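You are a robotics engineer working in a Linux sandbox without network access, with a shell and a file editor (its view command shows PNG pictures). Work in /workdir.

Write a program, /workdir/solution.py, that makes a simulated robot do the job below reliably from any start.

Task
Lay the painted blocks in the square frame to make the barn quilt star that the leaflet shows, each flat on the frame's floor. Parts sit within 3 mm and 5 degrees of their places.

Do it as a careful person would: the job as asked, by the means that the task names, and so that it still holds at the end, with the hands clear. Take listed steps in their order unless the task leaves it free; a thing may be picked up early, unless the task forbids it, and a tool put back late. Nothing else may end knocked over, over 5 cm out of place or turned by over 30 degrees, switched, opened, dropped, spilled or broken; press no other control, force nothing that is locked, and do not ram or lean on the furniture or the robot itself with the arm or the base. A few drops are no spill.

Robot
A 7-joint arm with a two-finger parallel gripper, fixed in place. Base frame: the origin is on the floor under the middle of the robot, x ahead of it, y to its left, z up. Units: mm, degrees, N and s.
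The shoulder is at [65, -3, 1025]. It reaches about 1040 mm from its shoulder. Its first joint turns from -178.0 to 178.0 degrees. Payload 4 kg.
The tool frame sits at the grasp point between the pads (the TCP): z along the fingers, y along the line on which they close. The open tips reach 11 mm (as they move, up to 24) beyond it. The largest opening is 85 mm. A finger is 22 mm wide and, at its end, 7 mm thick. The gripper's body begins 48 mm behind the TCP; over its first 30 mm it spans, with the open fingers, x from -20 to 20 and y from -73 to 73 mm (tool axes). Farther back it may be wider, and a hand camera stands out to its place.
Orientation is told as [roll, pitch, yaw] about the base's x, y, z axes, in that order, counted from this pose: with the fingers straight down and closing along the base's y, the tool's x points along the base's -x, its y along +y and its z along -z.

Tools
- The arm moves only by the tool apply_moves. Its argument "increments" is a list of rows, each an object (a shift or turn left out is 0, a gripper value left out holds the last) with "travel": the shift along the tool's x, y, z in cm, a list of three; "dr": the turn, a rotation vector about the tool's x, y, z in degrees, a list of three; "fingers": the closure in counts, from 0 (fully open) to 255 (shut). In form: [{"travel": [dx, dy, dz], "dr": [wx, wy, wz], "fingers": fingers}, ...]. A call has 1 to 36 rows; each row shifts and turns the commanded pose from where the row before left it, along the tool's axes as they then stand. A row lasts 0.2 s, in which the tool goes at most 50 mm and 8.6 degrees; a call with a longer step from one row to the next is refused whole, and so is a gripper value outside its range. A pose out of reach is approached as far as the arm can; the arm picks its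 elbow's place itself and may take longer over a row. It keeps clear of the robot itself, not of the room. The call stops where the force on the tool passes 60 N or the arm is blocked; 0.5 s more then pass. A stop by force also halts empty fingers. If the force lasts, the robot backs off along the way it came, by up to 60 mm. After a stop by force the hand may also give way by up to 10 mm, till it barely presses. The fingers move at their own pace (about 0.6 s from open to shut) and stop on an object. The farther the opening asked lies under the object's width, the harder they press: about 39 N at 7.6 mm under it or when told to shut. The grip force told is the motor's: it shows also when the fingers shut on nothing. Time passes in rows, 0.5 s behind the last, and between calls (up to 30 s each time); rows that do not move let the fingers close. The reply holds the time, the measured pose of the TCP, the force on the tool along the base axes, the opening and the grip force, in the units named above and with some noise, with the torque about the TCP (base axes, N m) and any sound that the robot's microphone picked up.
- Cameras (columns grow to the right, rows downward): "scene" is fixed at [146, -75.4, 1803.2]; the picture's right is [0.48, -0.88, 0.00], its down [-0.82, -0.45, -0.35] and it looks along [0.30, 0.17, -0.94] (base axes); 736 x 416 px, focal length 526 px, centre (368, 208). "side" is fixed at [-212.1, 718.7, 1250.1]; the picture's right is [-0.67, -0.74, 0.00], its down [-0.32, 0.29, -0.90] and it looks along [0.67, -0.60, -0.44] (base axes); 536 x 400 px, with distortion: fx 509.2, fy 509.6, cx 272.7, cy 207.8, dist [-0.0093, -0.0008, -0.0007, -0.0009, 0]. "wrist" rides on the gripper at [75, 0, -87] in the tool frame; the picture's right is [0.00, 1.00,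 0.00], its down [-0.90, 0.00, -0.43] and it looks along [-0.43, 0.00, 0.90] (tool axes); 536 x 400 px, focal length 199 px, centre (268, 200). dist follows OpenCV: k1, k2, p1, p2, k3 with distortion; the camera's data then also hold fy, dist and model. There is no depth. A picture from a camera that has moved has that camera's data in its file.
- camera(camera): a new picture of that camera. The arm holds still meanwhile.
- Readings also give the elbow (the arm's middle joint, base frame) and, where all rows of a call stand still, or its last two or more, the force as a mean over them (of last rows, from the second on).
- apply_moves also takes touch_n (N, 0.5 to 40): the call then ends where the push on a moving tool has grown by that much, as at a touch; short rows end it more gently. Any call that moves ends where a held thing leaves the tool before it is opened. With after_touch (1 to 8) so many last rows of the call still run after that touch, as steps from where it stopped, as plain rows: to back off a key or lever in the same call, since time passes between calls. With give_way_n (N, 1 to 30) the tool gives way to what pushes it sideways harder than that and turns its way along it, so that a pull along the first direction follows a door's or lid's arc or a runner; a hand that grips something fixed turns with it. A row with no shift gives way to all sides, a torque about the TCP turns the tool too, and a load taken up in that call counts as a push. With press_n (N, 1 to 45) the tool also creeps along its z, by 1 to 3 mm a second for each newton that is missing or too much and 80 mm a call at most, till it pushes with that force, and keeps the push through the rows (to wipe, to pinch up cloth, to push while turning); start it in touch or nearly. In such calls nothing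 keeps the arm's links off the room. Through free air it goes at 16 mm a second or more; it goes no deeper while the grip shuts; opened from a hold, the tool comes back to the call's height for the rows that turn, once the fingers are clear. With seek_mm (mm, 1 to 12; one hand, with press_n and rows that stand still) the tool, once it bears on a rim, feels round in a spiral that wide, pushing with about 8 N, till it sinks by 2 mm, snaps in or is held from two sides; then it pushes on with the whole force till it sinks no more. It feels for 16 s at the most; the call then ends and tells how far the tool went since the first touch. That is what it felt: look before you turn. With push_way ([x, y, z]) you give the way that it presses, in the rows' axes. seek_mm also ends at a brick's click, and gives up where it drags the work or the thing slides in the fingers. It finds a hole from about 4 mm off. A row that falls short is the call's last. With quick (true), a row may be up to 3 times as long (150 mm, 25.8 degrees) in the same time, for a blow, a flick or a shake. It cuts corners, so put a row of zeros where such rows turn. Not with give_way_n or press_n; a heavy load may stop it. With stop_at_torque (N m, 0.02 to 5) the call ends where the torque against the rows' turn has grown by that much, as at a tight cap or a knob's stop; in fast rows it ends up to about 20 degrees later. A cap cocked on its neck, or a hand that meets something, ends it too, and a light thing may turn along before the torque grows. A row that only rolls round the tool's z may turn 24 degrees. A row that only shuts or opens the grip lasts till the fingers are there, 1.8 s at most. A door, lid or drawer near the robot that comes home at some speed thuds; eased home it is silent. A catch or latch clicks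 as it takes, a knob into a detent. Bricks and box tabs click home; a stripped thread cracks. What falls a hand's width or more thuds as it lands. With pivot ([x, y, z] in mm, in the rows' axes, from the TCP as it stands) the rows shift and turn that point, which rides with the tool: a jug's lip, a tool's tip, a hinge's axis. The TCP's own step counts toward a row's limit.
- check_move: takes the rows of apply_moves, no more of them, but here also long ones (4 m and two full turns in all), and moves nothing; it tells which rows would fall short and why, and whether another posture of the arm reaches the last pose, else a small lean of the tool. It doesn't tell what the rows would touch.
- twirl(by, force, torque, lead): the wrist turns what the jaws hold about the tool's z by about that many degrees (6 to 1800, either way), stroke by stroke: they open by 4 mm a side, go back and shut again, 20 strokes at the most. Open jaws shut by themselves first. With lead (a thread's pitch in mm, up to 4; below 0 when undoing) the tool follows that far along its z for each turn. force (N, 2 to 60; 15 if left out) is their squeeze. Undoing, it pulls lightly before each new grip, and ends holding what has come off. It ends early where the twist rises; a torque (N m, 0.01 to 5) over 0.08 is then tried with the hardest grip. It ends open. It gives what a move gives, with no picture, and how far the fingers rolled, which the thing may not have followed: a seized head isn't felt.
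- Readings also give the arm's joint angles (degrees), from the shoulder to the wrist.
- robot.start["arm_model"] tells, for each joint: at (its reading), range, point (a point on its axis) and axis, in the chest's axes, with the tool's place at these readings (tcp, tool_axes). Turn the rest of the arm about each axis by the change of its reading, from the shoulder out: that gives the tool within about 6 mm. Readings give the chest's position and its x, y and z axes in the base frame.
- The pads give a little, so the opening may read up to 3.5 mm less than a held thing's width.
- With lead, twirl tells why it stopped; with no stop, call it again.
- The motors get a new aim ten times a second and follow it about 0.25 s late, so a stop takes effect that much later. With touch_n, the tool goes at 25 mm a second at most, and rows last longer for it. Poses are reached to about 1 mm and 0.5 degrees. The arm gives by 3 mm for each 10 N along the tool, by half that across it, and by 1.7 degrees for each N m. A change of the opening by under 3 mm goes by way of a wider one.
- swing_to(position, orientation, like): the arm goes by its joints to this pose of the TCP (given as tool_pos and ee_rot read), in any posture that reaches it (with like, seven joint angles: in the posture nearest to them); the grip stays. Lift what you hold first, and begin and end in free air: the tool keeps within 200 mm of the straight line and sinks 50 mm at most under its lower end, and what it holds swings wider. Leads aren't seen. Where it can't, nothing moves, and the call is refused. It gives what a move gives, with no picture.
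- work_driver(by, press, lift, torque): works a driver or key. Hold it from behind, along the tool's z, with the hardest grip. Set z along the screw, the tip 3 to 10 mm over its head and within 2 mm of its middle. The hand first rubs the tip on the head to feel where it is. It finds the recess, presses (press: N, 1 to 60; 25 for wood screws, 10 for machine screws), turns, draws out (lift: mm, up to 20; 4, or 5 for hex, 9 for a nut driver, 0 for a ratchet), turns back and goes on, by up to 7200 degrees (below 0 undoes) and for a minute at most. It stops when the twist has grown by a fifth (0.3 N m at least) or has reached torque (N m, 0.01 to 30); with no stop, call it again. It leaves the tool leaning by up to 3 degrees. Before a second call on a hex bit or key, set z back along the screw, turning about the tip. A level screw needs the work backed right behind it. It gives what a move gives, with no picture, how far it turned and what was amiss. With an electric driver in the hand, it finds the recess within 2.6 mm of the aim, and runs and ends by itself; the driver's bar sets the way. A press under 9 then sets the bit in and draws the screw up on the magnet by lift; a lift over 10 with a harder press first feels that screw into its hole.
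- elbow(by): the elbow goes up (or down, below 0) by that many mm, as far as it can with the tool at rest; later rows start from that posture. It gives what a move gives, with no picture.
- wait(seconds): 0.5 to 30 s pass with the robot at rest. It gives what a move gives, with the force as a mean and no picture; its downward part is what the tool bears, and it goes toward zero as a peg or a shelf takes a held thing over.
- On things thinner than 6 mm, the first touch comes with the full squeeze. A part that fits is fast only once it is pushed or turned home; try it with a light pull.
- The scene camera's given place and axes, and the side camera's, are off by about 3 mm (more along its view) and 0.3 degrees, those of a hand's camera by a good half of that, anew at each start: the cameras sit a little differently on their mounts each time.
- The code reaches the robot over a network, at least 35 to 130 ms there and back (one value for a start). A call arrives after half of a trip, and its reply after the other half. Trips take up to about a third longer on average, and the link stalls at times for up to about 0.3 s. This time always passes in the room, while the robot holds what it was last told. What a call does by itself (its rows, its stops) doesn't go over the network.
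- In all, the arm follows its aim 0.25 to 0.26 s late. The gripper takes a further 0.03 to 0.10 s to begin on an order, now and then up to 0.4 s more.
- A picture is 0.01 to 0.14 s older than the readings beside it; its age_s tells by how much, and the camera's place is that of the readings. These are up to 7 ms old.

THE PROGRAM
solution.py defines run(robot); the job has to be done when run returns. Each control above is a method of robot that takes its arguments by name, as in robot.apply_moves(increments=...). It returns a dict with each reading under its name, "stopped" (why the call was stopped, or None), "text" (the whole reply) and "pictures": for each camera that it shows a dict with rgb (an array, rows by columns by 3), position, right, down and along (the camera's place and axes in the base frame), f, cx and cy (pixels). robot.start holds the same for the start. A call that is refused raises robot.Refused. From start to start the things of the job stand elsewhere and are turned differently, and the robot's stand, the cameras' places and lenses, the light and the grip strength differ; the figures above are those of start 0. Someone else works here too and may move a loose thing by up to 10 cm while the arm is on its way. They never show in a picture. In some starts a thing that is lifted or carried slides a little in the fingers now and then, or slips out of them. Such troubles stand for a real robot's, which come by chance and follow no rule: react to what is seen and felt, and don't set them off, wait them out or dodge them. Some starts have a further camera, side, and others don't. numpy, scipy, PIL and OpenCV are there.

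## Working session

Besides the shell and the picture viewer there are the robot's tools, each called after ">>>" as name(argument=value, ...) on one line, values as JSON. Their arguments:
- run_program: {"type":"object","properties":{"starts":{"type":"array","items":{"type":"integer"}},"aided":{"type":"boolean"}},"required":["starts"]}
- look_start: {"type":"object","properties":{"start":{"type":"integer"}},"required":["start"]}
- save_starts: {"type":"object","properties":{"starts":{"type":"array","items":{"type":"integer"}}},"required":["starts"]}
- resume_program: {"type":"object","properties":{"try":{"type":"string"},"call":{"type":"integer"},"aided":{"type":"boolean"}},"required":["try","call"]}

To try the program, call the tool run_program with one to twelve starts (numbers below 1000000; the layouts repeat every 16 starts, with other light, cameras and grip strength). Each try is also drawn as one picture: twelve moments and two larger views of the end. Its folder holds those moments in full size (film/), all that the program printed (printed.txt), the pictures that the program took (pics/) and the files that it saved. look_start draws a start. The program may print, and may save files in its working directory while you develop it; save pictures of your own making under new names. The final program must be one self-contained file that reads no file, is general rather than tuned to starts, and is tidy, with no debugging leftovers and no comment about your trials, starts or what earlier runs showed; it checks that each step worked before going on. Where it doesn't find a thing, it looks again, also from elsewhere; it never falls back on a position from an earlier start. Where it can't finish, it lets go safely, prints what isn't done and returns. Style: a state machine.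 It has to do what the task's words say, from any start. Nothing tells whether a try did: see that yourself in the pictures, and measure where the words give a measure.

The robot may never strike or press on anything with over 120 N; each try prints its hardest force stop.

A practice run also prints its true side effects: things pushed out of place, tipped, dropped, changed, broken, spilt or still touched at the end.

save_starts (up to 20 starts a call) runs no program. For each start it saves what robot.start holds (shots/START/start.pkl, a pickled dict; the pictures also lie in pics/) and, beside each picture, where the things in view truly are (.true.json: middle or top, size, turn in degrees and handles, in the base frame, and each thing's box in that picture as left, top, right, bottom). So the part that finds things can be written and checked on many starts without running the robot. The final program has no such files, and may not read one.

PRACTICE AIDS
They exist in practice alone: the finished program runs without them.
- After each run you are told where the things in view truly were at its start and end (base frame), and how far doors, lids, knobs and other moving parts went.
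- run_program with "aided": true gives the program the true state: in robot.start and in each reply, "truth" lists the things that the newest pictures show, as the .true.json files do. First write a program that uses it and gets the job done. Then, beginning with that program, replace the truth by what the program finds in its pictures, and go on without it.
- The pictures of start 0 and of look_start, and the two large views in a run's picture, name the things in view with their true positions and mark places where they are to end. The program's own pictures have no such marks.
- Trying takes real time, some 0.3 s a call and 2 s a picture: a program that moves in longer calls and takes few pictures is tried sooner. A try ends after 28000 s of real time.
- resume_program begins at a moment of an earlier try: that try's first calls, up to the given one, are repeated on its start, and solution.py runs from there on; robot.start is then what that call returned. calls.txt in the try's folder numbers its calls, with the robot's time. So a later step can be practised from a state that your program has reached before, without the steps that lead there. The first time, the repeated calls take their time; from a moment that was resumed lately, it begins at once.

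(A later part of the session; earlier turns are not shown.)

```bash
cd /workdir; cat src/2_vision.py
```

```text
# ---------------------------------------------------------------- pictures

RANDOM = np.random.default_rng(0)
ON_A_LEVEL = np.array([1.0, 1, 0, 0, 0, 1])
GAMMA = 1.8
SWELL = 0.3  # pixels by which blur may make a thing look larger or smaller

# Points on a thing (in its own frame), the edges' normals there, the pixels found, the trust in them,
# and how much each point counts toward the support.
Edges = collections.namedtuple("Edges", "points normals pixels weights dues")


def colour_labels(rgb, table_tint):
    """Sorts the pixels by their colour against that of the table. Also returns the table's tint in this picture."""
    light = np.log(cv2.GaussianBlur(rgb, (0, 0), 0.6) + 4)
    tint = light[..., ::2] - light[..., 1:2]
    sample, brightness = tint[:240:3, ::3].reshape(-1, 2), light[:240:3, ::3, 1].ravel()
    for radius in (0.12, 0.09, 0.06, 0.05, 0.05):
        table = norm(sample - table_tint) < radius
        if table.mean() > 0.03:
            table_tint = sample[table].mean(axis=0)
    tint -= table_tint
    purple, warm = tint[..., 0] + tint[..., 1], tint[..., 0] - tint[..., 1]
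    dim = light[..., 1] < np.median(brightness[table] if table.mean() > 0.03 else brightness) - 0.5
    labels = np.select([(purple > 0.55) & (warm > 0.4), warm < -0.38, (purple < -0.15) & (warm > 0.7), warm > 0.3,
                        purple + 0.4 * np.maximum(warm, -0.1) < 0.115, dim], [RED, BLUE, YELLOW, WOOD, TABLE, DARK], PALE)
    return labels.astype(np.uint8), table_tint


class View:
    """A picture of the hand camera, with its pixels sorted by colour and the gripper masked."""

    def __init__(self, picture, hand, opening, mount, table_tint):
        self.rgb = picture["rgb"].astype(np.float32)
        self.focal, self.centre = picture["f"], np.array([picture["cx"], picture["cy"]]) - 0.5
        self.hand = hand
        self.aim(mount)
        self.labels, self.table_tint = colour_labels(self.rgb, table_tint)
        for part in gripper_parts(opening):
            self.labels[self.outline(apply(hand, np.vstack(part)), 2.5)] = HIDDEN

    def aim(self, mount):
        self.pose = self.hand @ mount
        self.eye = self.pose[:3, 3]

    def project(self, points):
        local = (points - self.eye) @ self.pose[:3, :3]
        return local[..., :2] / np.maximum(local[..., 2:], 1.0) * self.focal + self.centre

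    def on_level(self, pixels, z):
        """Where the pixels' rays meet the height z."""
        flat = (np.asarray(pixels, float) - self.centre) / self.focal
        rays = flat @ self.pose[:3, :2].T + self.pose[:3, 2]
        return self.eye + rays * (z - self.eye[2]) / np.minimum(rays[..., 2:], -1e-3)

    def looks_down_on(self, point):
        return norm(point - self.eye) < 2.1 * (self.eye[2] - point[2])

    def label_at(self, pixels):
        column, row = np.moveaxis(np.rint(np.clip(pixels, -9, 9999)).astype(int), -1, 0)
        rows, columns = self.labels.shape
        inside = (column >= 0) & (column < columns) & (row >= 0) & (row < rows)
        return np.where(inside, self.labels[row % rows, column % columns], HIDDEN)

    def outline(self, points, margin=0.0):
        """The mask of the points' convex hull, grown by a margin in pixels."""
        mask = np.zeros(self.labels.shape, np.uint8)
        points = points[(points - self.eye) @ self.pose[:3, 2] > 8]
        if len(points) > 2:
            hull = cv2.convexHull(np.rint(self.project(points) * 8).astype(np.int32))
            cv2.fillConvexPoly(mask, hull, 1, shift=3)
            if margin:
                cv2.polylines(mask, [hull], True, 1, int(round(2 * margin)), shift=3)
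        return mask > 0

    def covered_by(self, things, margin=0.0):
        mask = np.zeros(self.labels.shape, bool)
        for thing in things:
            mask |= self.outline(apply(thing.pose, thing.kind.points), margin)
        return mask

    def sees(self, points, things):
        """Whether each point lies in the picture, clear of the gripper and of the things."""
        seen = self.label_at(self.project(points)) != HIDDEN
        for thing in things:
            back = inverse(thing.pose)
            for solid in thing.kind.solids:
                if seen.any():
                    seen[seen] = ~solid.hides(apply(back, self.eye), apply(back, points[seen]))
        return seen

    def unshaded(self, points, things):
        """Whether the line of sight to each point keeps clear of the dark fringe beside taller blocks."""
        ahead = points + 11 * (self.eye - points) / norm(self.eye - points)[:, None]
        return np.min([np.full(len(points), np.inf)] + [thing.distance(ahead) for thing in things if thing.kind is POINT], axis=0) > 3.2

    def enclosed(self, sums, solid, poses):
        """The sum of pixel weights within the solid's outline at each pose; sums are running sums along the rows."""
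        pixels = self.project(apply(poses, solid.corners)).astype(np.float32)
        top, bottom = max(0, int(pixels[..., 1].min())), min(len(sums), int(pixels[..., 1].max()) + 2)
        stride = max(1, int(np.ptp(pixels[0, :, 1])) // 24)
        rows = np.arange(top, bottom, stride)
        start, run = pixels[:, solid.edges[:, 0], :, None], np.diff(pixels[:, solid.edges], axis=2)[:, :, 0, :, None]
        share = (rows.astype(np.float32) - start[:, :, 1]) / (run[:, :, 1] + 1e-4)
        column = np.where((share >= 0) & (share <= 1), start[:, :, 0] + share * run[:, :, 0] + 0.5, np.nan)
        total = 0.0
        for sign, end in ((-1, np.fmin.reduce(column, axis=1)), (1, np.fmax.reduce(column, axis=1))):
            end = np.clip(np.nan_to_num(end), 0, sums.shape[1] - 1.01)
            whole = end.astype(int)
            total = total + sign * (sums[rows, whole] + (end - whole) * (sums[rows, whole + 1] - sums[rows, whole]))
        return total.sum(axis=1) * stride

    def edges(self, thing, others, reach):
        """Looks for the thing's edges up to reach pixels from where they should be.

        The sides of a pale block take on the table's colour, so only its upper faces are used."""
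        found = [Edges(np.zeros((0, 3)), *np.zeros((2, 0, 2)), *np.zeros((2, 0)))]
        for solid in thing.kind.solids:
            facing = (solid.normals @ apply(inverse(thing.pose), self.eye) > solid.offsets)[solid.mark_faces]
            upward = np.where(facing, (solid.normals @ thing.pose[2, :3])[solid.mark_faces], -2)
            crease, lit = facing.all(axis=1), upward.max(axis=1) > 0.4
            inner = solid.face_middles[np.choose(upward.argmax(axis=1), solid.mark_faces.T)]
            inner[~crease] = solid.middle
            chosen = facing.any(axis=1) & {DARK: ~crease, PALE: lit}.get(solid.colour, True)
            chosen[chosen] = self.sees(apply(thing.pose, solid.marks[chosen]), others + [thing] * (len(thing.kind.solids) > 1))
            chosen[chosen] = self.unshaded(apply(thing.pose, solid.marks[chosen]), others)
            if not chosen.any():
                continue
            points = apply(thing.pose, solid.marks[chosen])
            pixels = self.project(points)
            run = self.project(points + 0.1 * solid.mark_runs[chosen] @ thing.pose[:3, :3].T) - pixels
            run /= norm(run)[:, None] + 1e-12
            normal = run[:, ::-1] * [1, -1]
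            normal *= np.sign((normal * (pixels - self.project(apply(thing.pose, inner[chosen])))).sum(axis=1))[:, None]
            faint = crease[chosen] & (solid.colour != PALE)
            offset, weight, clear = self.steps(pixels, normal, run, reach, solid.colour, faint)
            due = np.where(faint & (weight == 0), 0.2, 1.0)
            found.append([part[clear] for part in (solid.marks[chosen], normal, pixels + offset[:, None] * normal, weight, due)])
        return Edges(*map(np.concatenate, zip(*found)))

    def steps(self, pixels, normal, run, reach, colour, faint):
        """Along each normal, the step in colour where a body of the given colour most likely ends.

        Returns its offset, the trust in it and whether the line is clear of the gripper."""
        offsets = np.arange(-reach - 2.5, reach + 2.6, 0.5)
        line = pixels[:, None] + offsets[:, None] * normal[:, None]
        profile = np.mean([cv2.remap(self.rgb, (line + side * run[:, None]).astype(np.float32), None, cv2.INTER_LINEAR)
                           for side in (-1, 0, 1)], axis=0)
        labels = self.label_at(line)
        inside, outside = labels[:, 1:-9], labels[:, 9:-1]
        change = profile[:, 2:] - profile[:, :-2]
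        if colour == DARK:
            slope = np.maximum(3 * change @ [-0.5, 1, -0.5], 0)
            trust = (inside >= WOOD) & (outside == TABLE)
        else:
            slope = norm(change)
            own = (inside == colour) | (colour == PALE) & (inside == DARK) & np.isin(outside, (RED, WOOD))
            trust = own * np.where((outside == colour) | faint[:, None], 0.3, 1.0)
        middle = slope[:, 4:-4]
        peak = (middle >= slope[:, 3:-5]) & (middle >= slope[:, 5:-3]) & (middle > 3)
        trust = trust * peak * np.minimum(middle / 12, 1)
        best = np.argmax(trust * np.sqrt(middle) * np.exp(-(offsets[5:-5] / reach) ** 2), axis=1)
        rows, window = np.arange(len(best)), best[:, None] + np.arange(1, 8)
        linear = (slope * (profile[:, 1:-1].mean(axis=2) + 4) ** (GAMMA - 1))[rows[:, None], window]
        mass = np.maximum(linear - 0.4 * linear[:, 3:4], 0) + 1e-9
        offset = (mass * offsets[1:-1][window]).sum(axis=1) / mass.sum(axis=1)
        return offset, trust[rows, best], (labels[:, 2:-2] != HIDDEN).all(axis=1)


def search(score, pose, spread, first=600, rounds=6):
    """The best pose within a spread of this one: random tries, then ever finer tries around the best of them."""
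    spread = np.asarray(spread, float)
    steps = np.vstack([np.zeros(6), RANDOM.uniform(-1, 1, (first, 6)) * spread])
    poses = nudged(pose, steps)
    for size in 0.2 * 0.6 ** np.arange(rounds):
        best = poses[np.argsort(-score(poses))[:12]]
        poses = np.concatenate([best, nudged(np.repeat(best, 15, axis=0), RANDOM.normal(size=(180, 6)) * spread * size)])
    scores = score(poses)
    return poses[scores.argmax()], scores.max()


def solve(misses, weights, slack):
    """The step that makes the misses (pixels) small, robustly, while it stays within about slack of zero."""
    free = np.flatnonzero(slack)
    scaled = np.zeros(len(free))
    basis = np.diag(np.asarray(slack, float))[free]
    start = misses(scaled @ basis)
    slopes = np.column_stack([(misses(0.01 * row) - start) / 0.01 for row in basis])
    for width in (2.0, 1.0, 0.7, 0.5, 0.5):
        weighted = slopes.T * 2 * weights / (1 + ((start + slopes @ scaled) / width) ** 2)
        information = weighted @ slopes + np.eye(len(free))
        scaled = -np.linalg.solve(information, weighted @ start)
    return scaled @ basis, np.sqrt(np.diag(np.linalg.inv(information))) @ basis


def edge_misses(views, edges, pose):
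    return np.concatenate([((view.project(apply(pose, part.points)) - part.pixels) * part.normals).sum(axis=1)
                           for view, part in zip(views, edges)])


def edge_support(edges, misses):
    """The share of the edges in sight that were found in place."""
    weights, dues = (np.concatenate([getattr(part, name) for part in edges]) for name in ("weights", "dues"))
    return ((abs(misses) < 0.9) & (weights > 0)).sum() / max(dues.sum(), 8)


class Fit:
    """A thing's pose fitted to its edges in some views, with its support and its standard error (doubt)."""

    def __init__(self, thing, views, others, slack, reaches=(3.0, 2.0, 1.5)):
        def misses(step):
            return edge_misses(views, edges, nudged(thing.pose, step[:6])) + step[6]

        self.pose, self.support, self.doubt = thing.pose, 0.0, np.asarray(slack, float)
        for reach in reaches:
            edges = [view.edges(Thing(thing.kind, self.pose), others, reach) for view in views]
            weights = np.concatenate([part.weights for part in edges])
            if (weights > 0).sum() < 6:
                self.support = 0.0
                return
            step, self.doubt = solve(misses, weights, [*slack, SWELL])
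            self.pose, self.support = nudged(thing.pose, step[:6]), edge_support(edges, misses(step))


def best_fit(fits, margin=0.0):
    """The fit with the most support, where each has to beat the one before it by a margin."""
    return max(enumerate(fits), key=lambda item: item[1].support - margin * item[0])[1]


def fit_mount(frame, views, others, mount):
    """The hand camera's mount and the frame's pose that make views from several sides agree, and the least support."""
    def remounted(step):
        for view in views:
            view.aim(nudged(mount, step[6:12]))
        return nudged(frame.pose, step[:6])

    step = np.zeros(13)
    for reach in (5.0, 3.0, 2.0, 1.5):
        edges = [view.edges(Thing(FRAME, remounted(step)), others, reach) for view in views]
        weights = np.concatenate([part.weights for part in edges])
        step, _ = solve(lambda step: edge_misses(views, edges, remounted(step)) + step[12], weights,
                        [20, 20, 0.2, 0, 0, 5, 2, 2, 3, 0.4, 0.4, 0.4, SWELL])
    pose = remounted(step)
    support = min(edge_support([part], edge_misses([view], [part], pose) + step[12]) for view, part in zip(views, edges))
    return nudged(mount, step[6:12]), pose, support
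```

```bash
cd /workdir; cat src/3_arm.py src/4_scene.py
```

```text
# ---------------------------------------------------------------- the arm

class Slipped(Exception):
    """The held block has left the fingers."""


class Blocked(Exception):
    """The arm could not go where it was sent."""


def hand_pose(place, yaw, tilt=(0, 0, 0)):
    return pose_of(place, yaw, tilt) @ FINGERS_DOWN


class Arm:
    """Moves the hand through poses and keeps the newest readings."""

    def __init__(self, robot):
        self.robot = robot
        start = robot.start
        joints = start["arm_model"]
        points = np.array(joints["point"]) @ np.array(start["chest axes"]) + start["chest position"]
        self.shoulder = np.append(points[0, :2], points[1, 2])
        self.held_width = 0.0
        self.take(start)
        self.aim = self.pose.copy()

    def take(self, reply):
        self.reply = reply
        self.pose = np.eye(4)
        self.pose[:3, :3] = Rotation.from_euler("xyz", reply["ee_rot"], degrees=True).as_matrix()
        self.pose[:3, 3] = reply["tool_pos"]
        self.pose = self.pose @ FINGERS_DOWN
        self.opening = reply["opening"]
        self.joints = np.array(reply["joint angles"])

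    def bearing(self, place):
        """The direction and the distance of a place from the first joint's axis."""
        offset = np.asarray(place)[..., :2] - self.shoulder[:2]
        return np.degrees(np.arctan2(offset[..., 1], offset[..., 0])), norm(offset)

    def twist(self, pose):
        """The last joint's angle at a pose, with the elbow up: 0 has the camera on the far side."""
        return wrap(180 + yaw_of(pose @ FINGERS_DOWN) - self.bearing(pose[:3, 3])[0])

    def facing(self, place, twist, lean=0.0):
        """The hand at a place with this twist, its fingers leaning outward by lean."""
        bearing = self.bearing(place)[0]
        return hand_pose(place, bearing + twist - 180, lean * heading(bearing - 90))

    def stretch(self, pose):
        """The distance from the shoulder to the wrist."""
        return norm(pose[:3, 3] - 309.5 * pose[:3, 2] - self.shoulder)

    def reaches(self, pose):
        return 272 < self.stretch(pose) < 715

    def between(self, start, end, step, turn=8.0):
        """Poses from start to end, the last joint turning the way that stays within its range."""
        (yaw, tilt), (end_yaw, end_tilt) = (yaw_and_tilt(pose @ FINGERS_DOWN) for pose in (start, end))
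        swing = wrap(end_yaw - yaw)
        if abs(swing) > 5:
            swing = self.twist(end) - self.twist(start) + self.bearing(end[:3, 3])[0] - self.bearing(start[:3, 3])[0]
        shift = end[:3, 3] - start[:3, 3]
        count = int(np.ceil(max(norm(shift) / step, np.hypot(swing, norm(end_tilt - tilt)) / turn, 1e-6)))
        return [hand_pose(start[:3, 3] + t * shift, yaw + t * swing, tilt + t * (end_tilt - tilt))
                for t in np.arange(1, count + 1) / count]

    def move(self, *targets, step=40.0, opening=None, touch=None):
        """Goes through the targets. With touch (N) it stops at a contact, and returns whether there was one."""
        path = [self.aim]
        for target in targets:
            path += self.between(path[-1], target, step)
        path += [path[-1]] * (0 if touch else 1)
        options = {"touch_n": touch} if touch else {}
        while len(path) > 1:
            leg, path = path[:37], path[36:]
            rows = [self.row(before, after, opening) for before, after in zip(leg, leg[1:])]
            self.take(self.robot.apply_moves(increments=rows, **options))
            why = self.reply["stopped"] or ("out of reach" if "out of reach" in self.reply["text"] else "")
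            self.aim = self.pose.copy() if why else leg[-1]
            if "left the tool" in why or self.opening < self.held_width - 8:
                raise Slipped
            if "as much as was asked" in why:
                return True
            if why:
                raise Blocked(why)
        return False

    def row(self, before, after, opening):
        relative = inverse(before) @ after
        row = {"travel": (relative[:3, 3] / 10).tolist(),
               "dr": Rotation.from_matrix(relative[:3, :3]).as_rotvec(degrees=True).tolist()}
        if opening is not None:
            row["fingers"] = int(round(np.interp(opening, OPENINGS, COUNTS)))
        return row

    def settle(self, target, within=0.4, tries=6):
        """Corrects the aim in free air until the readings agree with the target."""
        for _ in range(tries):
            error = difference(target, self.pose)
            if norm(error[:2]) < within and abs(error[2]) < 2 * within and norm(error[3:]) < 1.2 * within:
                break
            self.aim = nudged(self.aim, 0.7 * difference(self.pose, self.aim))
            self.move(target, step=10)

    def fingers(self, opening):
        self.take(self.robot.apply_moves(increments=[{"fingers": int(round(np.interp(opening, OPENINGS, COUNTS)))}]))

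    def unwind(self, pose):
        """Goes to a pose in free air by the joints, into the elbow-up posture."""
        yaw_pitch = Rotation.from_matrix((pose @ FINGERS_DOWN)[:3, :3]).as_euler("xyz", degrees=True)
        like = [self.bearing(pose[:3, 3])[0], 20, 0, 80, 0, 80, self.twist(pose)]
        try:
            self.take(self.robot.swing_to(position=pose[:3, 3].tolist(), orientation=yaw_pitch.tolist(),
                                          like=[float(angle) for angle in like]))
            self.aim = self.pose.copy()
        except self.robot.Refused:
            self.move(pose)


# ---------------------------------------------------------------- what is on the table

def pattern(*parts):
    """Points, each with a score for every colour that a picture may show there."""
    scores = [[values.get(colour, 0.0) for colour in range(8)] for points, values in parts for _ in points]
    return np.vstack([points for points, _ in parts]), np.array(scores)


FRAME_PATTERN = pattern(
    (at_height(np.vstack([along_outline(square(FRAME_SIDE - inset), 14) for inset in (10, 28)]), RIM_HEIGHT),
     {DARK: 1, PALE: 0.3, TABLE: -2, WOOD: -0.5}),
    (at_height(np.vstack([along_outline(square(side), 20) for side in (90, 160)]), RIM_HEIGHT),
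     {WOOD: 1, RED: 1, BLUE: 1, YELLOW: 1, PALE: 0.3, TABLE: -2, DARK: -0.5}),
    (at_height(along_outline(square(FRAME_SIDE + 14), 14), RIM_HEIGHT), {TABLE: 1, WOOD: 0.3, DARK: -0.5}))
BORDER = along_outline(SHEET * [0.975, 0.965] + [0, 5], 10)
AROUND = along_outline(SHEET * [1.03, 1.04] - [0, 6], 10)
LEAFLET_PATTERN = pattern(
    (on_sheet(BORDER[BORDER[:, 1] < 200]), {PALE: 1, DARK: 0.5, TABLE: -2}),
    (on_sheet(over_outline(SHEET, 45, 20)), {PALE: 0.5, DARK: 0.5, RED: 1, BLUE: 1, WOOD: 0.5, TABLE: -2}),
    (on_sheet(AROUND[AROUND[:, 1] < 200]), {TABLE: 1, PALE: -0.5}))


def pattern_score(views, marks):
    points, scores = marks
    return lambda poses: sum(scores[np.arange(len(points)), view.label_at(view.project(apply(poses, points)))].sum(axis=1)
                             for view in views)


def agreement(view, marks, pose, others):
    """The share of a pattern that is in sight, and its mean score there."""
    points, scores = apply(pose, marks[0]), marks[1]
    seen = view.sees(points, others)
    return seen.mean(), scores[seen, view.label_at(view.project(points[seen]))].sum() / max(seen.sum(), 1)


def blobs(mask, least):
    """The pixels (column, row) of each patch of a mask, the largest first."""
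    mask = cv2.morphologyEx(mask.astype(np.uint8), cv2.MORPH_OPEN, np.ones((3, 3), np.uint8))
    _, numbers, stats, _ = cv2.connectedComponentsWithStats(mask, connectivity=4)
    order = [k for k in np.argsort(-stats[:, 4]) if k and stats[k, 4] >= least]
    return [np.argwhere(numbers == k)[:, ::-1] for k in order]


class Scene:
    """The frame, the leaflet and the blocks, kept up to date from each picture."""

    SURE = 0.58

    def __init__(self):
        self.frame = self.leaflet = None
        self.frame_lost = False
        self.blocks = []
        self.spots = np.stack(np.meshgrid(*[np.arange(-1100.0, 1101, 10)] * 2), axis=-1)
        self.tabletop = np.zeros(self.spots.shape[:2], bool)

    @property
    def table(self):
        return self.frame.place[2]

    def things(self, *but):
        return [thing for thing in [self.frame, self.leaflet, *self.blocks] if thing and thing not in but]

    def missing(self):
        return [kind for kind in BLOCKS if sum(block.kind is kind and block.sure for block in self.blocks) < kind.count]

    def in_frame(self, point, margin=0.0):
        return abs(apply(inverse(self.frame.pose), point)[:2]).max() < FRAME_OPENING / 2 + margin

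    def in_front_of(self, block):
        """The things that may hide a block's top."""
        return self.things(block, self.frame if self.in_frame(block.place, 20) else None)

    def flattened(self, pose):
        """The pose set flat on the table or on the frame's floor."""
        return pose_of([*pose[:2, 3], self.table + FLOOR_HEIGHT * self.in_frame(pose[:3, 3])], yaw_of(pose))

    def lies_flat(self, block):
        return norm(difference(block.pose, self.flattened(block.pose))) < 0.5

    def find_frame(self, view):
        """Finds the empty frame, and from its size the table's height."""
        for pixels in blobs(view.labels == WOOD, 800):
            corners = view.on_level(pixels, view.eye[2] - 100)
            middle, sides, yaw = cv2.minAreaRect(corners[:, :2].astype(np.float32))
            depth = 100 * FRAME_OPENING / max(sides)
            if min(sides) < 0.75 * max(sides) or not 200 < depth < 800:
                continue
            place = view.eye + (np.append(middle, corners[0, 2]) - view.eye) * depth / 100 - FLOOR_HEIGHT * UP
            pose, _ = search(pattern_score([view], FRAME_PATTERN), pose_of(place, yaw), [25, 25, 30, 0, 0, 10])
            fit = Fit(Thing(FRAME, pose), [view], [], [10, 10, 20, 0, 0, 5])
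            share, score = agreement(view, FRAME_PATTERN, fit.pose, [])
            if share > 0.85 and score > 0.7 and fit.support > 0.6:
                self.frame = Thing(FRAME, fit.pose)
                return

    def find_leaflet(self, view):
        """Finds the leaflet, which stands behind the frame and faces the robot."""
        score = pattern_score([view], LEAFLET_PATTERN)
        bearing = np.degrees(np.arctan2(self.frame.place[1], self.frame.place[0]))
        pose, _ = search(score, pose_of(self.frame.place + 230 * heading(bearing), bearing), [280, 280, 0, 0, 0, 60], 6000)
        pose, _ = search(score, pose, [30, 30, 0, 0, 0, 8])
        share, score = agreement(view, LEAFLET_PATTERN, pose, [])
        if share > 0.7 and score > 0.7:
            self.leaflet = Thing(LEAFLET, pose)

    def update(self, view, held=None):
        self.tabletop |= view.label_at(view.project(np.dstack([self.spots, np.full(self.tabletop.shape, self.table)]))) == TABLE
        self.follow_leaflet(view)
        self.follow_frame(view, held)
        if self.frame_lost:
            return
        for block in self.blocks[:]:
            if block is not held:
                self.follow_block(view, block)
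        for kind in (CENTRE, POINT, CORNER, SIDE):
            self.find_blocks(view, kind)

    def follow_leaflet(self, view):
        others = self.things(self.leaflet)
        share, score = agreement(view, LEAFLET_PATTERN, self.leaflet.pose, others)
        if share > 0.3 and score < 0.55:
            pose, _ = search(pattern_score([view], LEAFLET_PATTERN), self.leaflet.pose, [110, 110, 0, 0, 0, 25], 3000)
            share, score = agreement(view, LEAFLET_PATTERN, pose, others)
            if share > 0.3 and score > 0.75:
                self.leaflet.pose = pose

    def follow_frame(self, view, held):
        """Fits the frame anew, and moves the blocks in it along. frame.sure tells whether this view pinned it down."""
        frame = self.frame
        inside = [block for block in self.blocks if block is not held and self.in_frame(block.place, 20)]
        others = self.things(frame, *inside)
        frame.sure = False
        expected, found = agreement(view, FRAME_PATTERN, frame.pose, others)
        if expected < 0.2:
            return
        for moved in (False, True):
            pose = frame.pose
            if moved:
                pose, _ = search(pattern_score([view], FRAME_PATTERN), pose, [120, 120, 0, 0, 0, 45], 5000, 7)
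            shift = pose @ inverse(frame.pose)
            carried = [Thing(block.kind, shift @ block.pose) for block in inside]
            fit = Fit(Thing(FRAME, pose), [view], others + carried, [4, 4, 0, 0, 0, 2], (6, 3, 1.5))
            share, score = agreement(view, FRAME_PATTERN, fit.pose, others)
            pinned = norm(fit.doubt[:2]) < 1.0
            if score > 0.65 and fit.support > 0.4 and (not moved or pinned and share > 0.25):
                if pinned:
                    self.move_frame(fit.pose, inside)
                    frame.sure, self.frame_lost = norm(fit.doubt[:2]) < 0.5, False
                return
        self.frame_lost |= found < 0.45 and view.looks_down_on(frame.place)

    def move_frame(self, pose, inside):
        shift = pose @ inverse(self.frame.pose)
        for thing in [self.frame, *inside]:
            thing.pose = shift @ thing.pose

    def showing(self, view, block):
        """The share of a block's top that is in sight, and the share of that which has its colour."""
        probes = apply(block.pose, block.kind.probes)
        seen = view.sees(probes, self.in_front_of(block))
        right = view.label_at(view.project(probes[seen])) == block.kind.probe_colours[seen]
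        if block.kind is CENTRE:
            right |= view.label_at(view.project(probes[seen])) == YELLOW
        return seen.mean(), right.sum() / max(seen.sum(), 1)

    def follow_block(self, view, block):
        """Refines a block's pose, or forgets it if it is no longer there."""
        share, right = self.showing(view, block)
        distance, laid = norm(block.place - view.eye), self.in_frame(block.place)
        if share < 0.6 or not view.looks_down_on(block.place) or right > 0.9 and distance > max(1.1 * block.seen_from, 220):
            return
        if right < 0.6 and (distance < 1.5 * block.seen_from or right < 0.3):
            self.blocks.remove(block)
        elif self.lies_flat(block) and (self.frame.sure or not laid):
            others = self.things(block)
            fit = Fit(block, [view], others, (0.7 if laid else 3) * ON_A_LEVEL)
            if fit.support < 0.75:
                wider = Fit(block, [view], others, 3 * ON_A_LEVEL, (6, 3, 1.5)) if laid else self.fit_flat(view, block, 14)
                fit = best_fit([fit, wider], 0.1)
            if fit.support > self.SURE:
                block.pose, block.sure, block.seen_from = fit.pose, True, distance
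            elif share > 0.9 and distance < 220 and fit.support < (0.35 if laid else 0.5):
                block.sure = False

    def follow_held(self, view, block):
        """Refines the pose of the block in the fingers. Returns whether it has slid or turned there."""
        others = self.things(block)
        level = Fit(block, [view], others, [1.5, 1.5, 0.3, 0.3, 0.3, 2])
        fit = level
        if level.support < 0.75:
            fit = best_fit([level, Fit(block, [view], others, [3, 3, 3, 5, 5, 5], (5, 3, 2, 1.5))], 0.3)
        if fit.support < 0.45:
            pose, _ = search(self.outline_score([view], block), block.pose, [10, 10, 8, 15, 15, 10], 1500, 8)
            fit = best_fit([fit, Fit(Thing(block.kind, pose), [view], others, [2, 2, 2, 4, 4, 4])], 0.2)
        if fit.support < 0.4:
            return True
        step = difference(fit.pose, block.pose)
        slid = fit is not level or norm(step[:3]) > 1.6 or norm(step[3:]) > 2.5
        poor_contrast = self.in_frame(block.place, 20) and not slid
        block.pose = nudged(block.pose, step * (0.4 if poor_contrast else 1.0))
        return slid

    def free_spots(self, block, arm):
        """Places on the table with room for a block and the open fingers, the best first."""
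        inland = cv2.distanceTransform(self.tabletop.astype(np.uint8), cv2.DIST_L2, 3) * 10
        spots = at_height(self.spots[inland > 25], self.table + 5)
        room = np.min([thing.distance(spots) for thing in self.things(block)] + [inland[inland > 25] + 10], axis=0)
        reach = arm.bearing(spots)[1]
        value = 6 * np.minimum(room, block.kind.radius + 35) - 0.2 * norm(spots - block.place) - 3 * np.maximum(abs(reach - 480) - 140, 0)
        return spots[np.argsort(-value)[:40], :2]

    def outline_score(self, views, block):
        """Scores poses of a block by how well its outline takes in the unexplained pixels of its colour."""
        others = self.in_front_of(block)
        sums = []
        for view in views:
            covered = view.covered_by(others)
            for solid in block.kind.solids:
                own = view.labels == solid.colour
                weights = np.where(own, 1.0, np.where(covered, -0.2, -1.0))
                weights[own & self.explained(view, solid.colour, block, 0) | (view.labels == HIDDEN)] = 0
                if block.kind is CENTRE and solid.colour == RED:
                    weights[view.labels == YELLOW] = 1
                sums.append((view, solid, np.pad(weights.cumsum(axis=1), ((0, 0), (1, 0)))))
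        return lambda poses: sum(view.enclosed(rows, solid, poses) for view, solid, rows in sums)

    def explained(self, view, colour, but=None, margin=2.0):
        """The pixels where a colour is no sign of a further block."""
        alike = [block for block in self.blocks if block is not but and colour in block.kind.probe_colours]
        mask = view.covered_by(alike, margin) | view.covered_by([self.leaflet], margin + 1)
        if colour == PALE:
            mask |= ~view.outline(at_height(self.table_outline(), self.table))
        return mask

    def table_outline(self):
        solid = cv2.erode(self.tabletop.astype(np.uint8), np.ones((3, 3), np.uint8)) > 0
        hull = cv2.convexHull(np.vstack([self.spots[solid], self.frame.place[:2]]).astype(np.float32))[:, 0]
        return along_outline(hull.astype(float), 15) if len(hull) > 2 else hull

    def fit_flat(self, view, block, reach):
        turn = 180 // len(block.kind.turns)
        pose, _ = search(self.outline_score([view], block), block.pose, [reach, reach, 0, 0, 0, turn], 100 + 3 * turn)
        return Fit(Thing(block.kind, pose), [view], self.things(block), 3 * ON_A_LEVEL)

    def find_blocks(self, view, kind):
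        """Adds the blocks of a kind that the view shows and that are not known yet."""
        solid = kind.solids[-1]
        top = cv2.contourArea(solid.corners[-len(solid.corners) // 2:, :2].astype(np.float32))
        for pixels in blobs((view.labels == solid.colour) & ~self.explained(view, solid.colour), 25):
            middle = view.on_level(pixels.mean(axis=0), self.table + FLOOR_HEIGHT + solid.middle[2])
            level = self.table + FLOOR_HEIGHT * self.in_frame(middle)
            middle = view.on_level(pixels.mean(axis=0), level + solid.middle[2])
            depth = (middle - view.eye) @ view.pose[:3, 2]
            size = len(pixels) * (depth / view.focal) ** 2 / top
            if not 0.3 < size < 7 or not view.looks_down_on(middle):
                continue
            if kind is not CENTRE and not self.on_table(view, pixels):
                continue
            block = Thing(kind, pose_of([*middle[:2], level]), seen_from=norm(middle - view.eye))
            fit = self.fit_flat(view, block, 25)
            block.pose, block.sure = fit.pose, fit.support > self.SURE
            share, right = self.showing(view, block)
            if share > 0.55 and right > (0.7 if block.sure else 0.5) and (kind is not SIDE or self.stands_alone(view, block)):
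                self.add(block)

    def add(self, block):
        """Takes a block in, unless it is a doubtful one too many or would share its room with one that is better known."""
        rivals = [other for other in self.blocks
                  if min(other.distance(block.middle), block.distance(other.middle)) < 0.5]
        if not block.sure and block.kind not in self.missing():
            return
        if block.kind is CENTRE and block.sure or all(block.sure and not other.sure for other in rivals):
            self.blocks = [other for other in self.blocks if other not in rivals] + [block]

    def stands_alone(self, view, block):
        """Whether a pale block is more than a corner of some larger pale surface."""
        ring = view.covered_by([block], 6) & ~view.covered_by([block], 2.5) & (view.labels != HIDDEN)
        ring &= ~view.covered_by([self.leaflet, self.frame] + [other for other in self.blocks if other.kind is SIDE])
        return (view.labels[ring] == PALE).sum() <= 0.3 * ring.sum()

    def on_table(self, view, pixels):
        """Whether a patch is set in the table or the frame, and is neither part of the room nor of the centre block."""
        patch = np.zeros(view.labels.shape, np.uint8)
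        patch[pixels[:, 1], pixels[:, 0]] = 1
        ring = (cv2.dilate(patch, np.ones((11, 11), np.uint8)) > cv2.dilate(patch, np.ones((5, 5), np.uint8)))
        ring &= (view.labels != HIDDEN) & ~view.covered_by(self.blocks, 1)
        if (view.labels[ring] == YELLOW).sum() > 5:
            return False
        return ring.sum() < 10 or ((view.labels == TABLE) | view.covered_by([self.frame]))[ring].mean() > 0.4

    def refit(self, block, views):
        """Fits a block in several views: flat, unless its edges clearly say otherwise."""
        others = self.things(block)
        free = Fit(block, views, others, [3, 3, 3, 6, 6, 6], (4, 2, 1.5))
        free.pose = max((free.pose @ flip for flip in block.kind.flips), key=lambda pose: pose[2, 2])
        start = block.pose if self.lies_flat(block) else self.flattened(free.pose)
        flat = Fit(Thing(block.kind, start), views, others, 2 * ON_A_LEVEL, (4, 2, 1.5))
        step = difference(free.pose, flat.pose)
        fit = flat if abs(step[2]) < 2.5 and norm(step[3:5]) < 4 else best_fit([flat, free], 0.2)
        block.pose, block.sure = fit.pose, fit.support > 0.45
        block.seen_from = min(norm(view.eye - block.place) for view in views)

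    def measure(self, views):
        """Fits the frame and the blocks in it in several views at once."""
        inside = [block for block in self.blocks if self.in_frame(block.place, 20)]
        self.move_frame(Fit(self.frame, views, self.things(self.frame), 2 * ON_A_LEVEL).pose, inside)
        for block in inside:
            self.refit(block, views)

    def examine(self, block, views):
        """Finds a block's pose from several views, however it lies."""
        score = self.outline_score(views, block)
        lower = pose_of((0, 0, -block.kind.height / 2))
        faces = block.kind.solids[0].normals[[0] if block.kind is CENTRE else [0, 2] if block.kind is CORNER else [0, 2, 4]]
        poses = [block.pose]
        for face in np.repeat(faces, 3, axis=0):
            start = pose_of(block.middle) @ set_down(face)
            pose, _ = search(lambda poses: score(poses @ lower), start, [22, 22, 22, 30, 30, 180], 1500)
            poses.append(search(lambda poses: score(poses @ lower), pose, [8, 8, 8, 25, 25, 25], 200, 8)[0] @ lower)
        fits = [Fit(Thing(block.kind, pose), views, self.things(block), [3, 3, 3, 6, 6, 6]) for pose in poses]
        values = score(np.array([fit.pose for fit in fits]))
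        block.pose = fits[np.argmax(values / max(values.max(), 1) + [fit.support for fit in fits])].pose
        self.refit(block, views)
```

```bash
cd /workdir; cat src/5_plan.py; sed -n 1,260p src/6_job.py
```

```text
# ---------------------------------------------------------------- grips, places and room for the hand

class Grip:
    """A pose of the hand in a block's frame, the width between the pads and a cost for choosing it.

    down is the direction in the block's frame that points at the table when the block is set down there."""

    def __init__(self, tips, width, cost, down=-UP):
        self.hand, self.width, self.down = backed(tips, tip_reach(width)), width, down
        self.lean = angle_between(tips[:3, 2], down)
        self.cost = cost + self.lean / 2


def top_grips(kind, holds):
    """Every way to make the holds (spot, yaw, width, depth, cost) from above: from either side, upright or leaning."""
    return [Grip(turn @ hand_pose([*spot, kind.height - depth + 3 * abs(np.sin(np.radians(lean)))], yaw + side)
                 @ pose_of(tilt=(0, lean, 0)), width, cost)
            for spot, yaw, width, depth, cost in holds for turn in kind.turns[:2]
            for side in (0, 180) for lean in range(-48, 49, 8)]


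def face_grips(kind):
    """Grips on the two flat faces of a block that lies on its side. It is set down tipped so far that it sinks flat."""
    middle = kind.solids[0].middle
    downs = at_height(over_outline(kind.outline, 1.5, 4), 0) - middle
    downs /= norm(downs)[:, None]
    grips = []
    for angle in range(0, 360, 15):
        lean = angle_between(downs, heading(angle))
        down = downs[np.argmin(angle_between(downs, -UP) + 4 * np.maximum(lean - 42, 0))]
        grips += [Grip(pose_of(middle, angle) @ pose_of(tilt=(0, 90, 0)) @ pose_of((0, 0, -1), side), kind.height, 25, down)
                  for side in (-90, 90)]
    return grips


def leg_holds(height, cost):
    """One pad flat on a triangle's short side, the other on the opposite corner."""
    return [((side * (height / 2 - 3), -3), side * 45, height * np.sqrt(2), 9, cost) for side in (-1, 1)]


# The red triangles meet apex to apex, so the second of a pair is held by its two sharp corners. The last has
# neighbours at all its corners; it is held by its very top, lowered well into its gap and let go the rest of the way.
GRIPS = {kind: sorted(grips, key=lambda grip: grip.cost) for kind, grips in {
    CORNER: top_grips(CORNER, [((shift, 0), 0, 44, 8, abs(shift) / 3) for shift in (0, -10, 10)]) + face_grips(CORNER),
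    SIDE: top_grips(SIDE, [((0, 0), 0, 43.3, 8, 0)] + leg_holds(43, 12)) + face_grips(SIDE),
    CENTRE: top_grips(CENTRE, [((0, 0), 45, 44, 13, 0)]),
    POINT: top_grips(POINT, [((0, 0), 0, 30.4, 8, 0), ((0, 0), 0, 30.4, 5.5, 2), ((0, -19), 90, 58.5, 9, 3),
                             ((0, -9), 90, 58.5, 9, 6)] + leg_holds(30, 14)) + face_grips(POINT),
}.items()}


class Slot:
    """A block's place in the frame, and the aim, which lies a little outward to leave more room for the red points."""

    def __init__(self, kind, quarter, spot, yaw, outward):
        self.kind = kind
        self.place, self.aim = (pose_of(yaw=quarter) @ pose_of([*point, FLOOR_HEIGHT], yaw)
                                for point in (spot, np.add(spot, outward)))

    def nearest(self, frame, block, local):
        """Of the like poses that the place or the aim stands for, the one nearest to the block."""
        return min((frame.pose @ local @ turn for turn in self.kind.turns),
                   key=lambda pose: norm(difference(block.pose, pose)[3:]))

    def holds(self, frame, block, shift, turn):
        error = difference(block.pose, self.nearest(frame, block, self.place))
        return block.kind is self.kind and norm(error[:3]) < shift and norm(error[3:]) < turn


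def star():
    """The places in the leaflet's order, the red points going once round the star."""
    side = 2 * UNIT - (GAP + SIDE.corners[:, 0].max()) / 2
    inward = UNIT / 2 - (GAP + POINT.corners[:, 0].max()) / np.sqrt(8)
    return ([Slot(CORNER, quarter, (1.5 * UNIT, 1.5 * UNIT), 0, (0.9, 0.9)) for quarter in QUARTERS]
            + [Slot(SIDE, quarter, (side, 0), 90, (1.1, 0)) for quarter in QUARTERS]
            + [Slot(CENTRE, 0, (0, 0), 0, (0, 0))]
            + [Slot(POINT, quarter, *place) for quarter in QUARTERS
               for place in (((UNIT + inward, UNIT - inward), 45, (0.6, 0.3)),
                             ((UNIT - inward, UNIT + inward), -135, (0.3, 0.6)))])


@functools.lru_cache(maxsize=None)
def hand_shape(opening):
    """The faces of the hand's convex parts, where each part's faces begin, and the corners."""
    parts = [np.vstack(part) for part in gripper_parts(opening)]
    parts.append(np.vstack([slab(76, -50, 50, z) for z in (-70, -350)]) + [26, 0, 0])
    faces = [np.unique(ConvexHull(part).equations.round(5), axis=0) for part in parts]
    return np.vstack(faces), np.cumsum([0] + [len(part) for part in faces[:-1]]), np.vstack(parts)


class Obstacles:
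    """The surfaces that the hand has to keep clear of."""

    PLENTY = 8.0

    def __init__(self, scene, *but):
        self.table = scene.table
        self.leaflet = apply(scene.leaflet.pose, LEAFLET.surface)
        self.points = np.vstack([apply(thing.pose, thing.kind.surface) for thing in scene.things(scene.leaflet, *but)])

    def gap(self, points, hand, opening):
        faces, starts, _ = hand_shape(round(opening))
        local = apply(inverse(hand), points)
        local = local[(abs(local[:, :2]) < 135).all(axis=1) & (local[:, 2] < 55)]
        return np.maximum.reduceat(local @ faces[:, :3].T + faces[:, 3], starts, axis=1).min() if len(local) else np.inf

    def from_leaflet(self, hand, opening):
        return self.gap(self.leaflet, hand, opening) - 14

    def room(self, hand, opening):
        """The gap between the hand at this pose and the nearest thing, up to PLENTY."""
        lowest = apply(hand, hand_shape(round(opening))[2])[:, 2].min()
        high = self.points[self.points[:, 2] > lowest - self.PLENTY]
        return min(self.PLENTY, 1.5 * (lowest - self.table), self.gap(high, hand, opening), self.from_leaflet(hand, opening))

    def top_near(self, place, radius):
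        return self.points[norm(self.points[:, :2] - place[:2]) < radius, 2].max(initial=self.table)


def gaps_around(scene, block, poses):
    """For each pose of a block in the frame, its gaps to the walls and to each neighbour."""
    solid = block.kind.solids[0]
    corners = apply(poses, solid.corners)
    gaps = list(FRAME_OPENING / 2 - abs(apply(inverse(scene.frame.pose) @ poses, solid.corners)[..., :2]).max(axis=1).T)
    for other in neighbours(scene, block, poses[0]):
        body = other.kind.solids[0]
        theirs = apply(inverse(poses), apply(other.pose, body.corners))
        ours = apply(inverse(other.pose), corners.reshape(-1, 3)).reshape(corners.shape)
        gaps.append(np.maximum((ours @ body.normals[2:].T - body.offsets[2:]).min(axis=1).max(axis=1),
                               (theirs @ solid.normals[2:].T - solid.offsets[2:]).min(axis=1).max(axis=1)))
    return np.array(gaps)


def neighbours(scene, block, pose):
    """The blocks that lie close beside a block at this pose."""
    points = apply(pose, block.kind.points)
    return [other for other in scene.blocks if other is not block and other.distance(points).min() < 7]


def best_seat(scene, block, aim):
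    """The pose close to the aim that keeps the most room to the walls and to the neighbours, and its narrowest gap."""
    def score(poses):
        tight = np.maximum(2.0 - gaps_around(scene, block, poses), 0)
        away = ((apply(poses, block.kind.corners) - apply(aim, block.kind.corners)) ** 2).sum(axis=-1).mean(axis=-1)
        return -(tight ** 2).sum(axis=0) - 0.25 * away

    pose, _ = search(score, aim, [1.5, 1.5, 0, 0, 0, 1.5], 150, 4)
    return pose, gaps_around(scene, block, pose[None]).min()

# ---------------------------------------------------------------- the job

class GiveUp(Exception):
    """The job cannot be finished."""


class Job:
    """The state machine: each state is a method that returns the next state."""

    TWIST_LIMIT, LEAN_LIMIT = 165, 52
    TOUCH = 2.5
    IN_PLACE, NEARLY_IN_PLACE = (2.3, 3.8), (7.0, 12.0)  # mm and degrees
    DROP_COST = 30
    RETRY_OFFSETS = [(0, 0), (0, 0), (0.6, 0.6), (-0.6, -0.6), (0.6, -0.6), (-0.6, 0.6)]

    def __init__(self, robot):
        self.robot, self.arm, self.scene = robot, Arm(robot), Scene()
        picture = robot.start["pictures"]["wrist"]
        camera = pose_of(picture["position"])
        camera[:3, :3] = Rotation.from_matrix(np.transpose([picture[axis] for axis in ("right", "down", "along")])).as_matrix()
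        self.mount = inverse(self.arm.pose) @ camera
        self.table_tint = np.array([-0.05, -0.22])
        self.slots = star()
        self.slot = self.block = self.goal = None
        self.grip = self.in_hand = None
        self.direct, self.opening = True, 85.0
        self.slid = self.measured = False
        self.tries = collections.Counter()
        self.setbacks = collections.Counter()

    def run(self):
        state = self.begin
        while state:
            try:
                self.count("steps", 900)
                state = state()
            except Slipped:
                state = self.recover_from_slip
            except (Blocked, self.robot.Refused):
                state = self.back_off
            except GiveUp as reason:
                state = self.give_up(reason)

    def count(self, what, limit):
        self.tries[what] += 1
        if self.tries[what] > limit:
            raise GiveUp(f"too many {what}")

    # ---- looking and travelling

    @property
    def held(self):
        return self.block if self.in_hand is not None else None

    def picture(self):
        picture = self.robot.camera(camera="wrist")["pictures"]["wrist"]
        view = View(picture, self.arm.pose, self.arm.opening, self.mount, self.table_tint)
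        self.table_tint = view.table_tint
        return view

    def look(self):
        """Takes a picture and brings the scene, and the held block's place in the hand, up to date."""
        view = self.picture()
        if self.held:
            self.held.pose = self.arm.pose @ self.in_hand
            self.slid |= self.scene.follow_held(view, self.held)
            self.in_hand = inverse(self.arm.pose) @ self.held.pose
        self.scene.update(view, self.held)
        return view

    def look_from_all_sides(self, point, twists, slant):
        views = []
        for twist in sorted(twists, reverse=bool(self.arm.twist(self.arm.aim) > 0)):
            self.travel(self.looking_at(point, 175, twist, slant), opening=85)
            views.append(self.look())
        return views

    def obstacles(self):
        return Obstacles(self.scene, self.held)

    def hover(self, hand, obstacles=None):
        """The pose raised as far as needed for the hand, and what it holds, to pass over everything there."""
        scene = self.scene
        corners, radius = apply(hand, hand_shape(40)[2]), 65
        if self.held:
            corners = np.vstack([corners, apply(hand @ self.in_hand, self.held.kind.corners)])
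            radius = max(radius, self.held.kind.radius + 35)
        usual = scene.table + CENTRE.height + FLOOR_HEIGHT * scene.in_frame(hand[:3, 3], radius)
        top = max((obstacles or self.obstacles()).top_near(hand[:3, 3], radius), usual)
        return raised(hand, max(0.0, top + 10 - corners[:, 2].min()))

    def travel(self, end, opening=None):
        """Goes to a pose, over the things on the table and round the leaflet and the robot's own stand."""
        arm, obstacles = self.arm, self.obstacles()
        straight = [arm.aim] + arm.between(arm.aim, end, 30)
        aside = np.cross(UP, end[:3, 3] - arm.aim[:3, 3])
        aside /= max(norm(aside), 1.0)
        routes = []
        for bend in (0, -60, 60, -120, 120, -180, 180, -260, 260):
            bends = bend * np.sin(np.linspace(0, np.pi, len(straight)))
            route = [self.hover(nudged(pose, [*(aside * size), 0, 0, 0]), obstacles) for pose, size in zip(straight, bends)]
            margin = min(min(obstacles.from_leaflet(pose, 85) - 10, (arm.stretch(pose) - 265) / 2, (725 - arm.stretch(pose)) / 2,
                             (arm.bearing(pose[:3, 3])[1] - 230) / 2) for pose in route[1:-1] or route)
            routes.append((margin, route))
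            if margin > 0:
                break
        arm.move(*max(routes, key=lambda item: item[0])[1], end, opening=opening)

    def reach_cost(self, hand):
        """What speaks against working at a pose; infinite where the arm cannot."""
        arm = self.arm
        twist, lean = abs(arm.twist(hand)), tilt_of(hand @ FINGERS_DOWN)
        if not (arm.reaches(hand) and arm.reaches(raised(hand, 45))) or twist + lean > self.TWIST_LIMIT or lean > self.LEAN_LIMIT:
            return np.inf
        return twist / 100 + max(0.0, twist - 130) / 8 + lean / 8

    def looking_at(self, point, height, twist, slant=0.25):
        """A pose within reach from which the camera, at this height over a point, has it in full view."""
        bearing, distance = self.arm.bearing(point)
        obstacles = self.obstacles()
        for short in range(0, 400, 20):
            lean = np.degrees(np.arctan2(short, height))
            hand = self.arm.facing(self.arm.shoulder * [1, 1, 0] + (max(distance, 330) - short) * heading(bearing)
                                   + (point[2] + height - 88) * UP, twist, min(lean, 35))
            hand = hand @ pose_of((slant * height - 75, 0, 0))
            if self.arm.reaches(hand) and obstacles.from_leaflet(hand, 85) > 5:
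                return hand
        return self.overview(bearing)

    def overview(self, bearing, lean=12.0, distance=450.0):
        """A pose high over the table."""
        return self.arm.facing(self.arm.shoulder + distance * heading(bearing) + 85 * UP, 0, lean)

    # ---- getting ready

    def begin(self):
        arm = self.arm
        arm.move(raised(arm.aim, max(0.0, arm.shoulder[2] + 105 - arm.aim[2, 3])), opening=85)
        arm.unwind(raised(self.overview(25, 0, 400), 20))
        return self.find_frame

    def find_frame(self):
        scene = self.scene
        for distance, lean in ((450, 12), (380, 0), (500, 22)):
            for bearing in (25, 0, 50, -30, 80, -60, -90, 110):
                self.arm.move(self.overview(bearing, lean, distance))
                scene.find_frame(self.picture())
                if scene.frame:
                    return self.find_leaflet
        raise GiveUp("the frame was not found")

    def find_leaflet(self):
        scene = self.scene
        bearing = self.arm.bearing(scene.frame.place)[0]
        for aside, lean, distance in ((0, 20, 470), (-15, 25, 500), (15, 25, 500), (0, 10, 400), (-35, 25, 450), (35, 25, 450)):
            self.arm.move(self.overview(bearing + aside, lean, distance))
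            view = self.picture()
            scene.find_leaflet(view)
            if scene.leaflet:
                scene.update(view)
                return self.feel_floor
        raise GiveUp("the leaflet was not found")

    def feel_floor(self):
        """Touches the frame's floor, so that all heights are known against the fingertips."""
        self.count("tries to feel the frame's floor", 6)
        arm, scene = self.arm, self.scene
        self.travel(self.looking_at(scene.frame.place, 260, 0), opening=0)
        self.look()
        floor = arm.facing(scene.frame.place + (FLOOR_HEIGHT + tip_reach(0)) * UP, 0)
        self.travel(raised(floor, 22))
        touched = arm.move(raised(floor, -14), step=1.5, touch=self.TOUCH)
        tips = arm.pose[:3, 3] - tip_reach(0) * UP
        arm.move(raised(floor, 90))
        self.look()
        if not (touched and scene.frame.sure and scene.in_frame(tips, -20)):
            return self.feel_floor
        scene.blocks, rise = [], tips[2] - FLOOR_HEIGHT - scene.table
        for thing in scene.things():
            thing.pose = raised(thing.pose, rise)
        return self.calibrate

    def calibrate(self):
        """Finds how the camera sits on the hand, from views of the frame from all sides."""
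        self.count("tries to calibrate the camera", 5)
        scene, views = self.scene, []
        for twist, height, aside in ((130, 215, 0), (75, 175, 90), (20, 150, -90), (-20, 250, 120), (-75, 215, -100), (-130, 175, 0)):
            hand = self.looking_at(scene.frame.place + RIM_HEIGHT * UP, height, twist)
            shifted = hand @ pose_of((0, aside, 0))
            self.travel(shifted if self.arm.reaches(shifted) and self.obstacles().from_leaflet(shifted, 85) > 5 else hand, opening=85)
            views.append(self.picture())
        mount, pose, support = fit_mount(scene.frame, views, [scene.leaflet], self.mount)
        if support < 0.55:
            self.travel(self.overview(self.arm.bearing(pose[:3, 3])[0]))
            self.look()
            return self.calibrate
        self.mount, scene.frame.pose, scene.blocks = mount, pose, []
        for view in views:
            scene.update(view)
        return self.survey

    def survey(self):
        """Looks over the table until every block is known, from other places each time round."""
        self.count("searches of the table", 12)
        scene, rounds = self.scene, self.tries["searches of the table"]
        bearing = self.arm.bearing(scene.frame.place)[0] + (-9, 0, 9)[rounds % 3]
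        for number, (aside, lean, distance) in enumerate(((-28, 18, 470), (0, 5, 420), (28, 18, 470), (24, 30, 600), (50, 0, 430),
                                                          (-24, 30, 600), (-50, 0, 430), (0, 0, 310))):
            self.travel(self.overview(bearing + aside, lean, distance), opening=85)
            self.look()
            if not scene.missing() and (number >= 2 or rounds > 1):
                break
        return self.choose

    def regain_frame(self):
        """Looks from high up for the frame, which is not where it was."""
        self.count("searches for the frame", 12)
        bearing = self.arm.bearing(self.scene.frame.place)[0]
        for aside, lean, distance in ((0, 5, 420), (-15, 15, 480), (15, 15, 480), (0, 0, 330)):
            self.travel(self.overview(bearing + aside, lean, distance))
            self.look()
            if not self.scene.frame_lost:
                return self.carry if self.held else self.choose
        return self.regain_frame

    # ---- choosing what to move

    def occupant(self, slot, limits):
        scene = self.scene
        return next((block for block in scene.blocks if scene.lies_flat(block) and slot.holds(scene.frame, block, *limits)), None)

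    def choose(self):
        """Decides what comes next: a block to put right, one to take out of the way or the next one to lay."""
        scene = self.scene
        if scene.frame_lost:
            return self.regain_frame
        laid = {self.occupant(slot, self.NEARLY_IN_PLACE): slot for slot in self.slots}
        laid.pop(None, None)
        self.slot = next((slot for slot in self.slots if slot not in laid.values()), None)
        doubtful = [block for block in laid if not block.sure]
        askew = [block for block, slot in laid.items() if not slot.holds(scene.frame, block, *self.IN_PLACE)] or self.crowding(laid)
        if (doubtful or askew or not self.slot) and not self.measured:
            return self.measure
        if doubtful:
            self.block = doubtful[0]
            return self.examine
        if askew:
            self.block = min(askew, key=lambda block: self.setbacks[block])
            self.goal = laid[self.block].nearest(scene.frame, self.block, laid[self.block].aim)
            return self.slide
        if not self.slot:
            return self.finish
        loose = [block for block in scene.blocks if block not in laid]
        wanted = ([block for block in loose if scene.in_frame(block.middle, 25)]
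                  or [block for block in loose if block.kind is self.slot.kind])
        return self.choose_among(wanted) if wanted else self.survey

    def crowding(self, laid):
        """The laid block that most narrows the next slot, where that has become too tight."""
```

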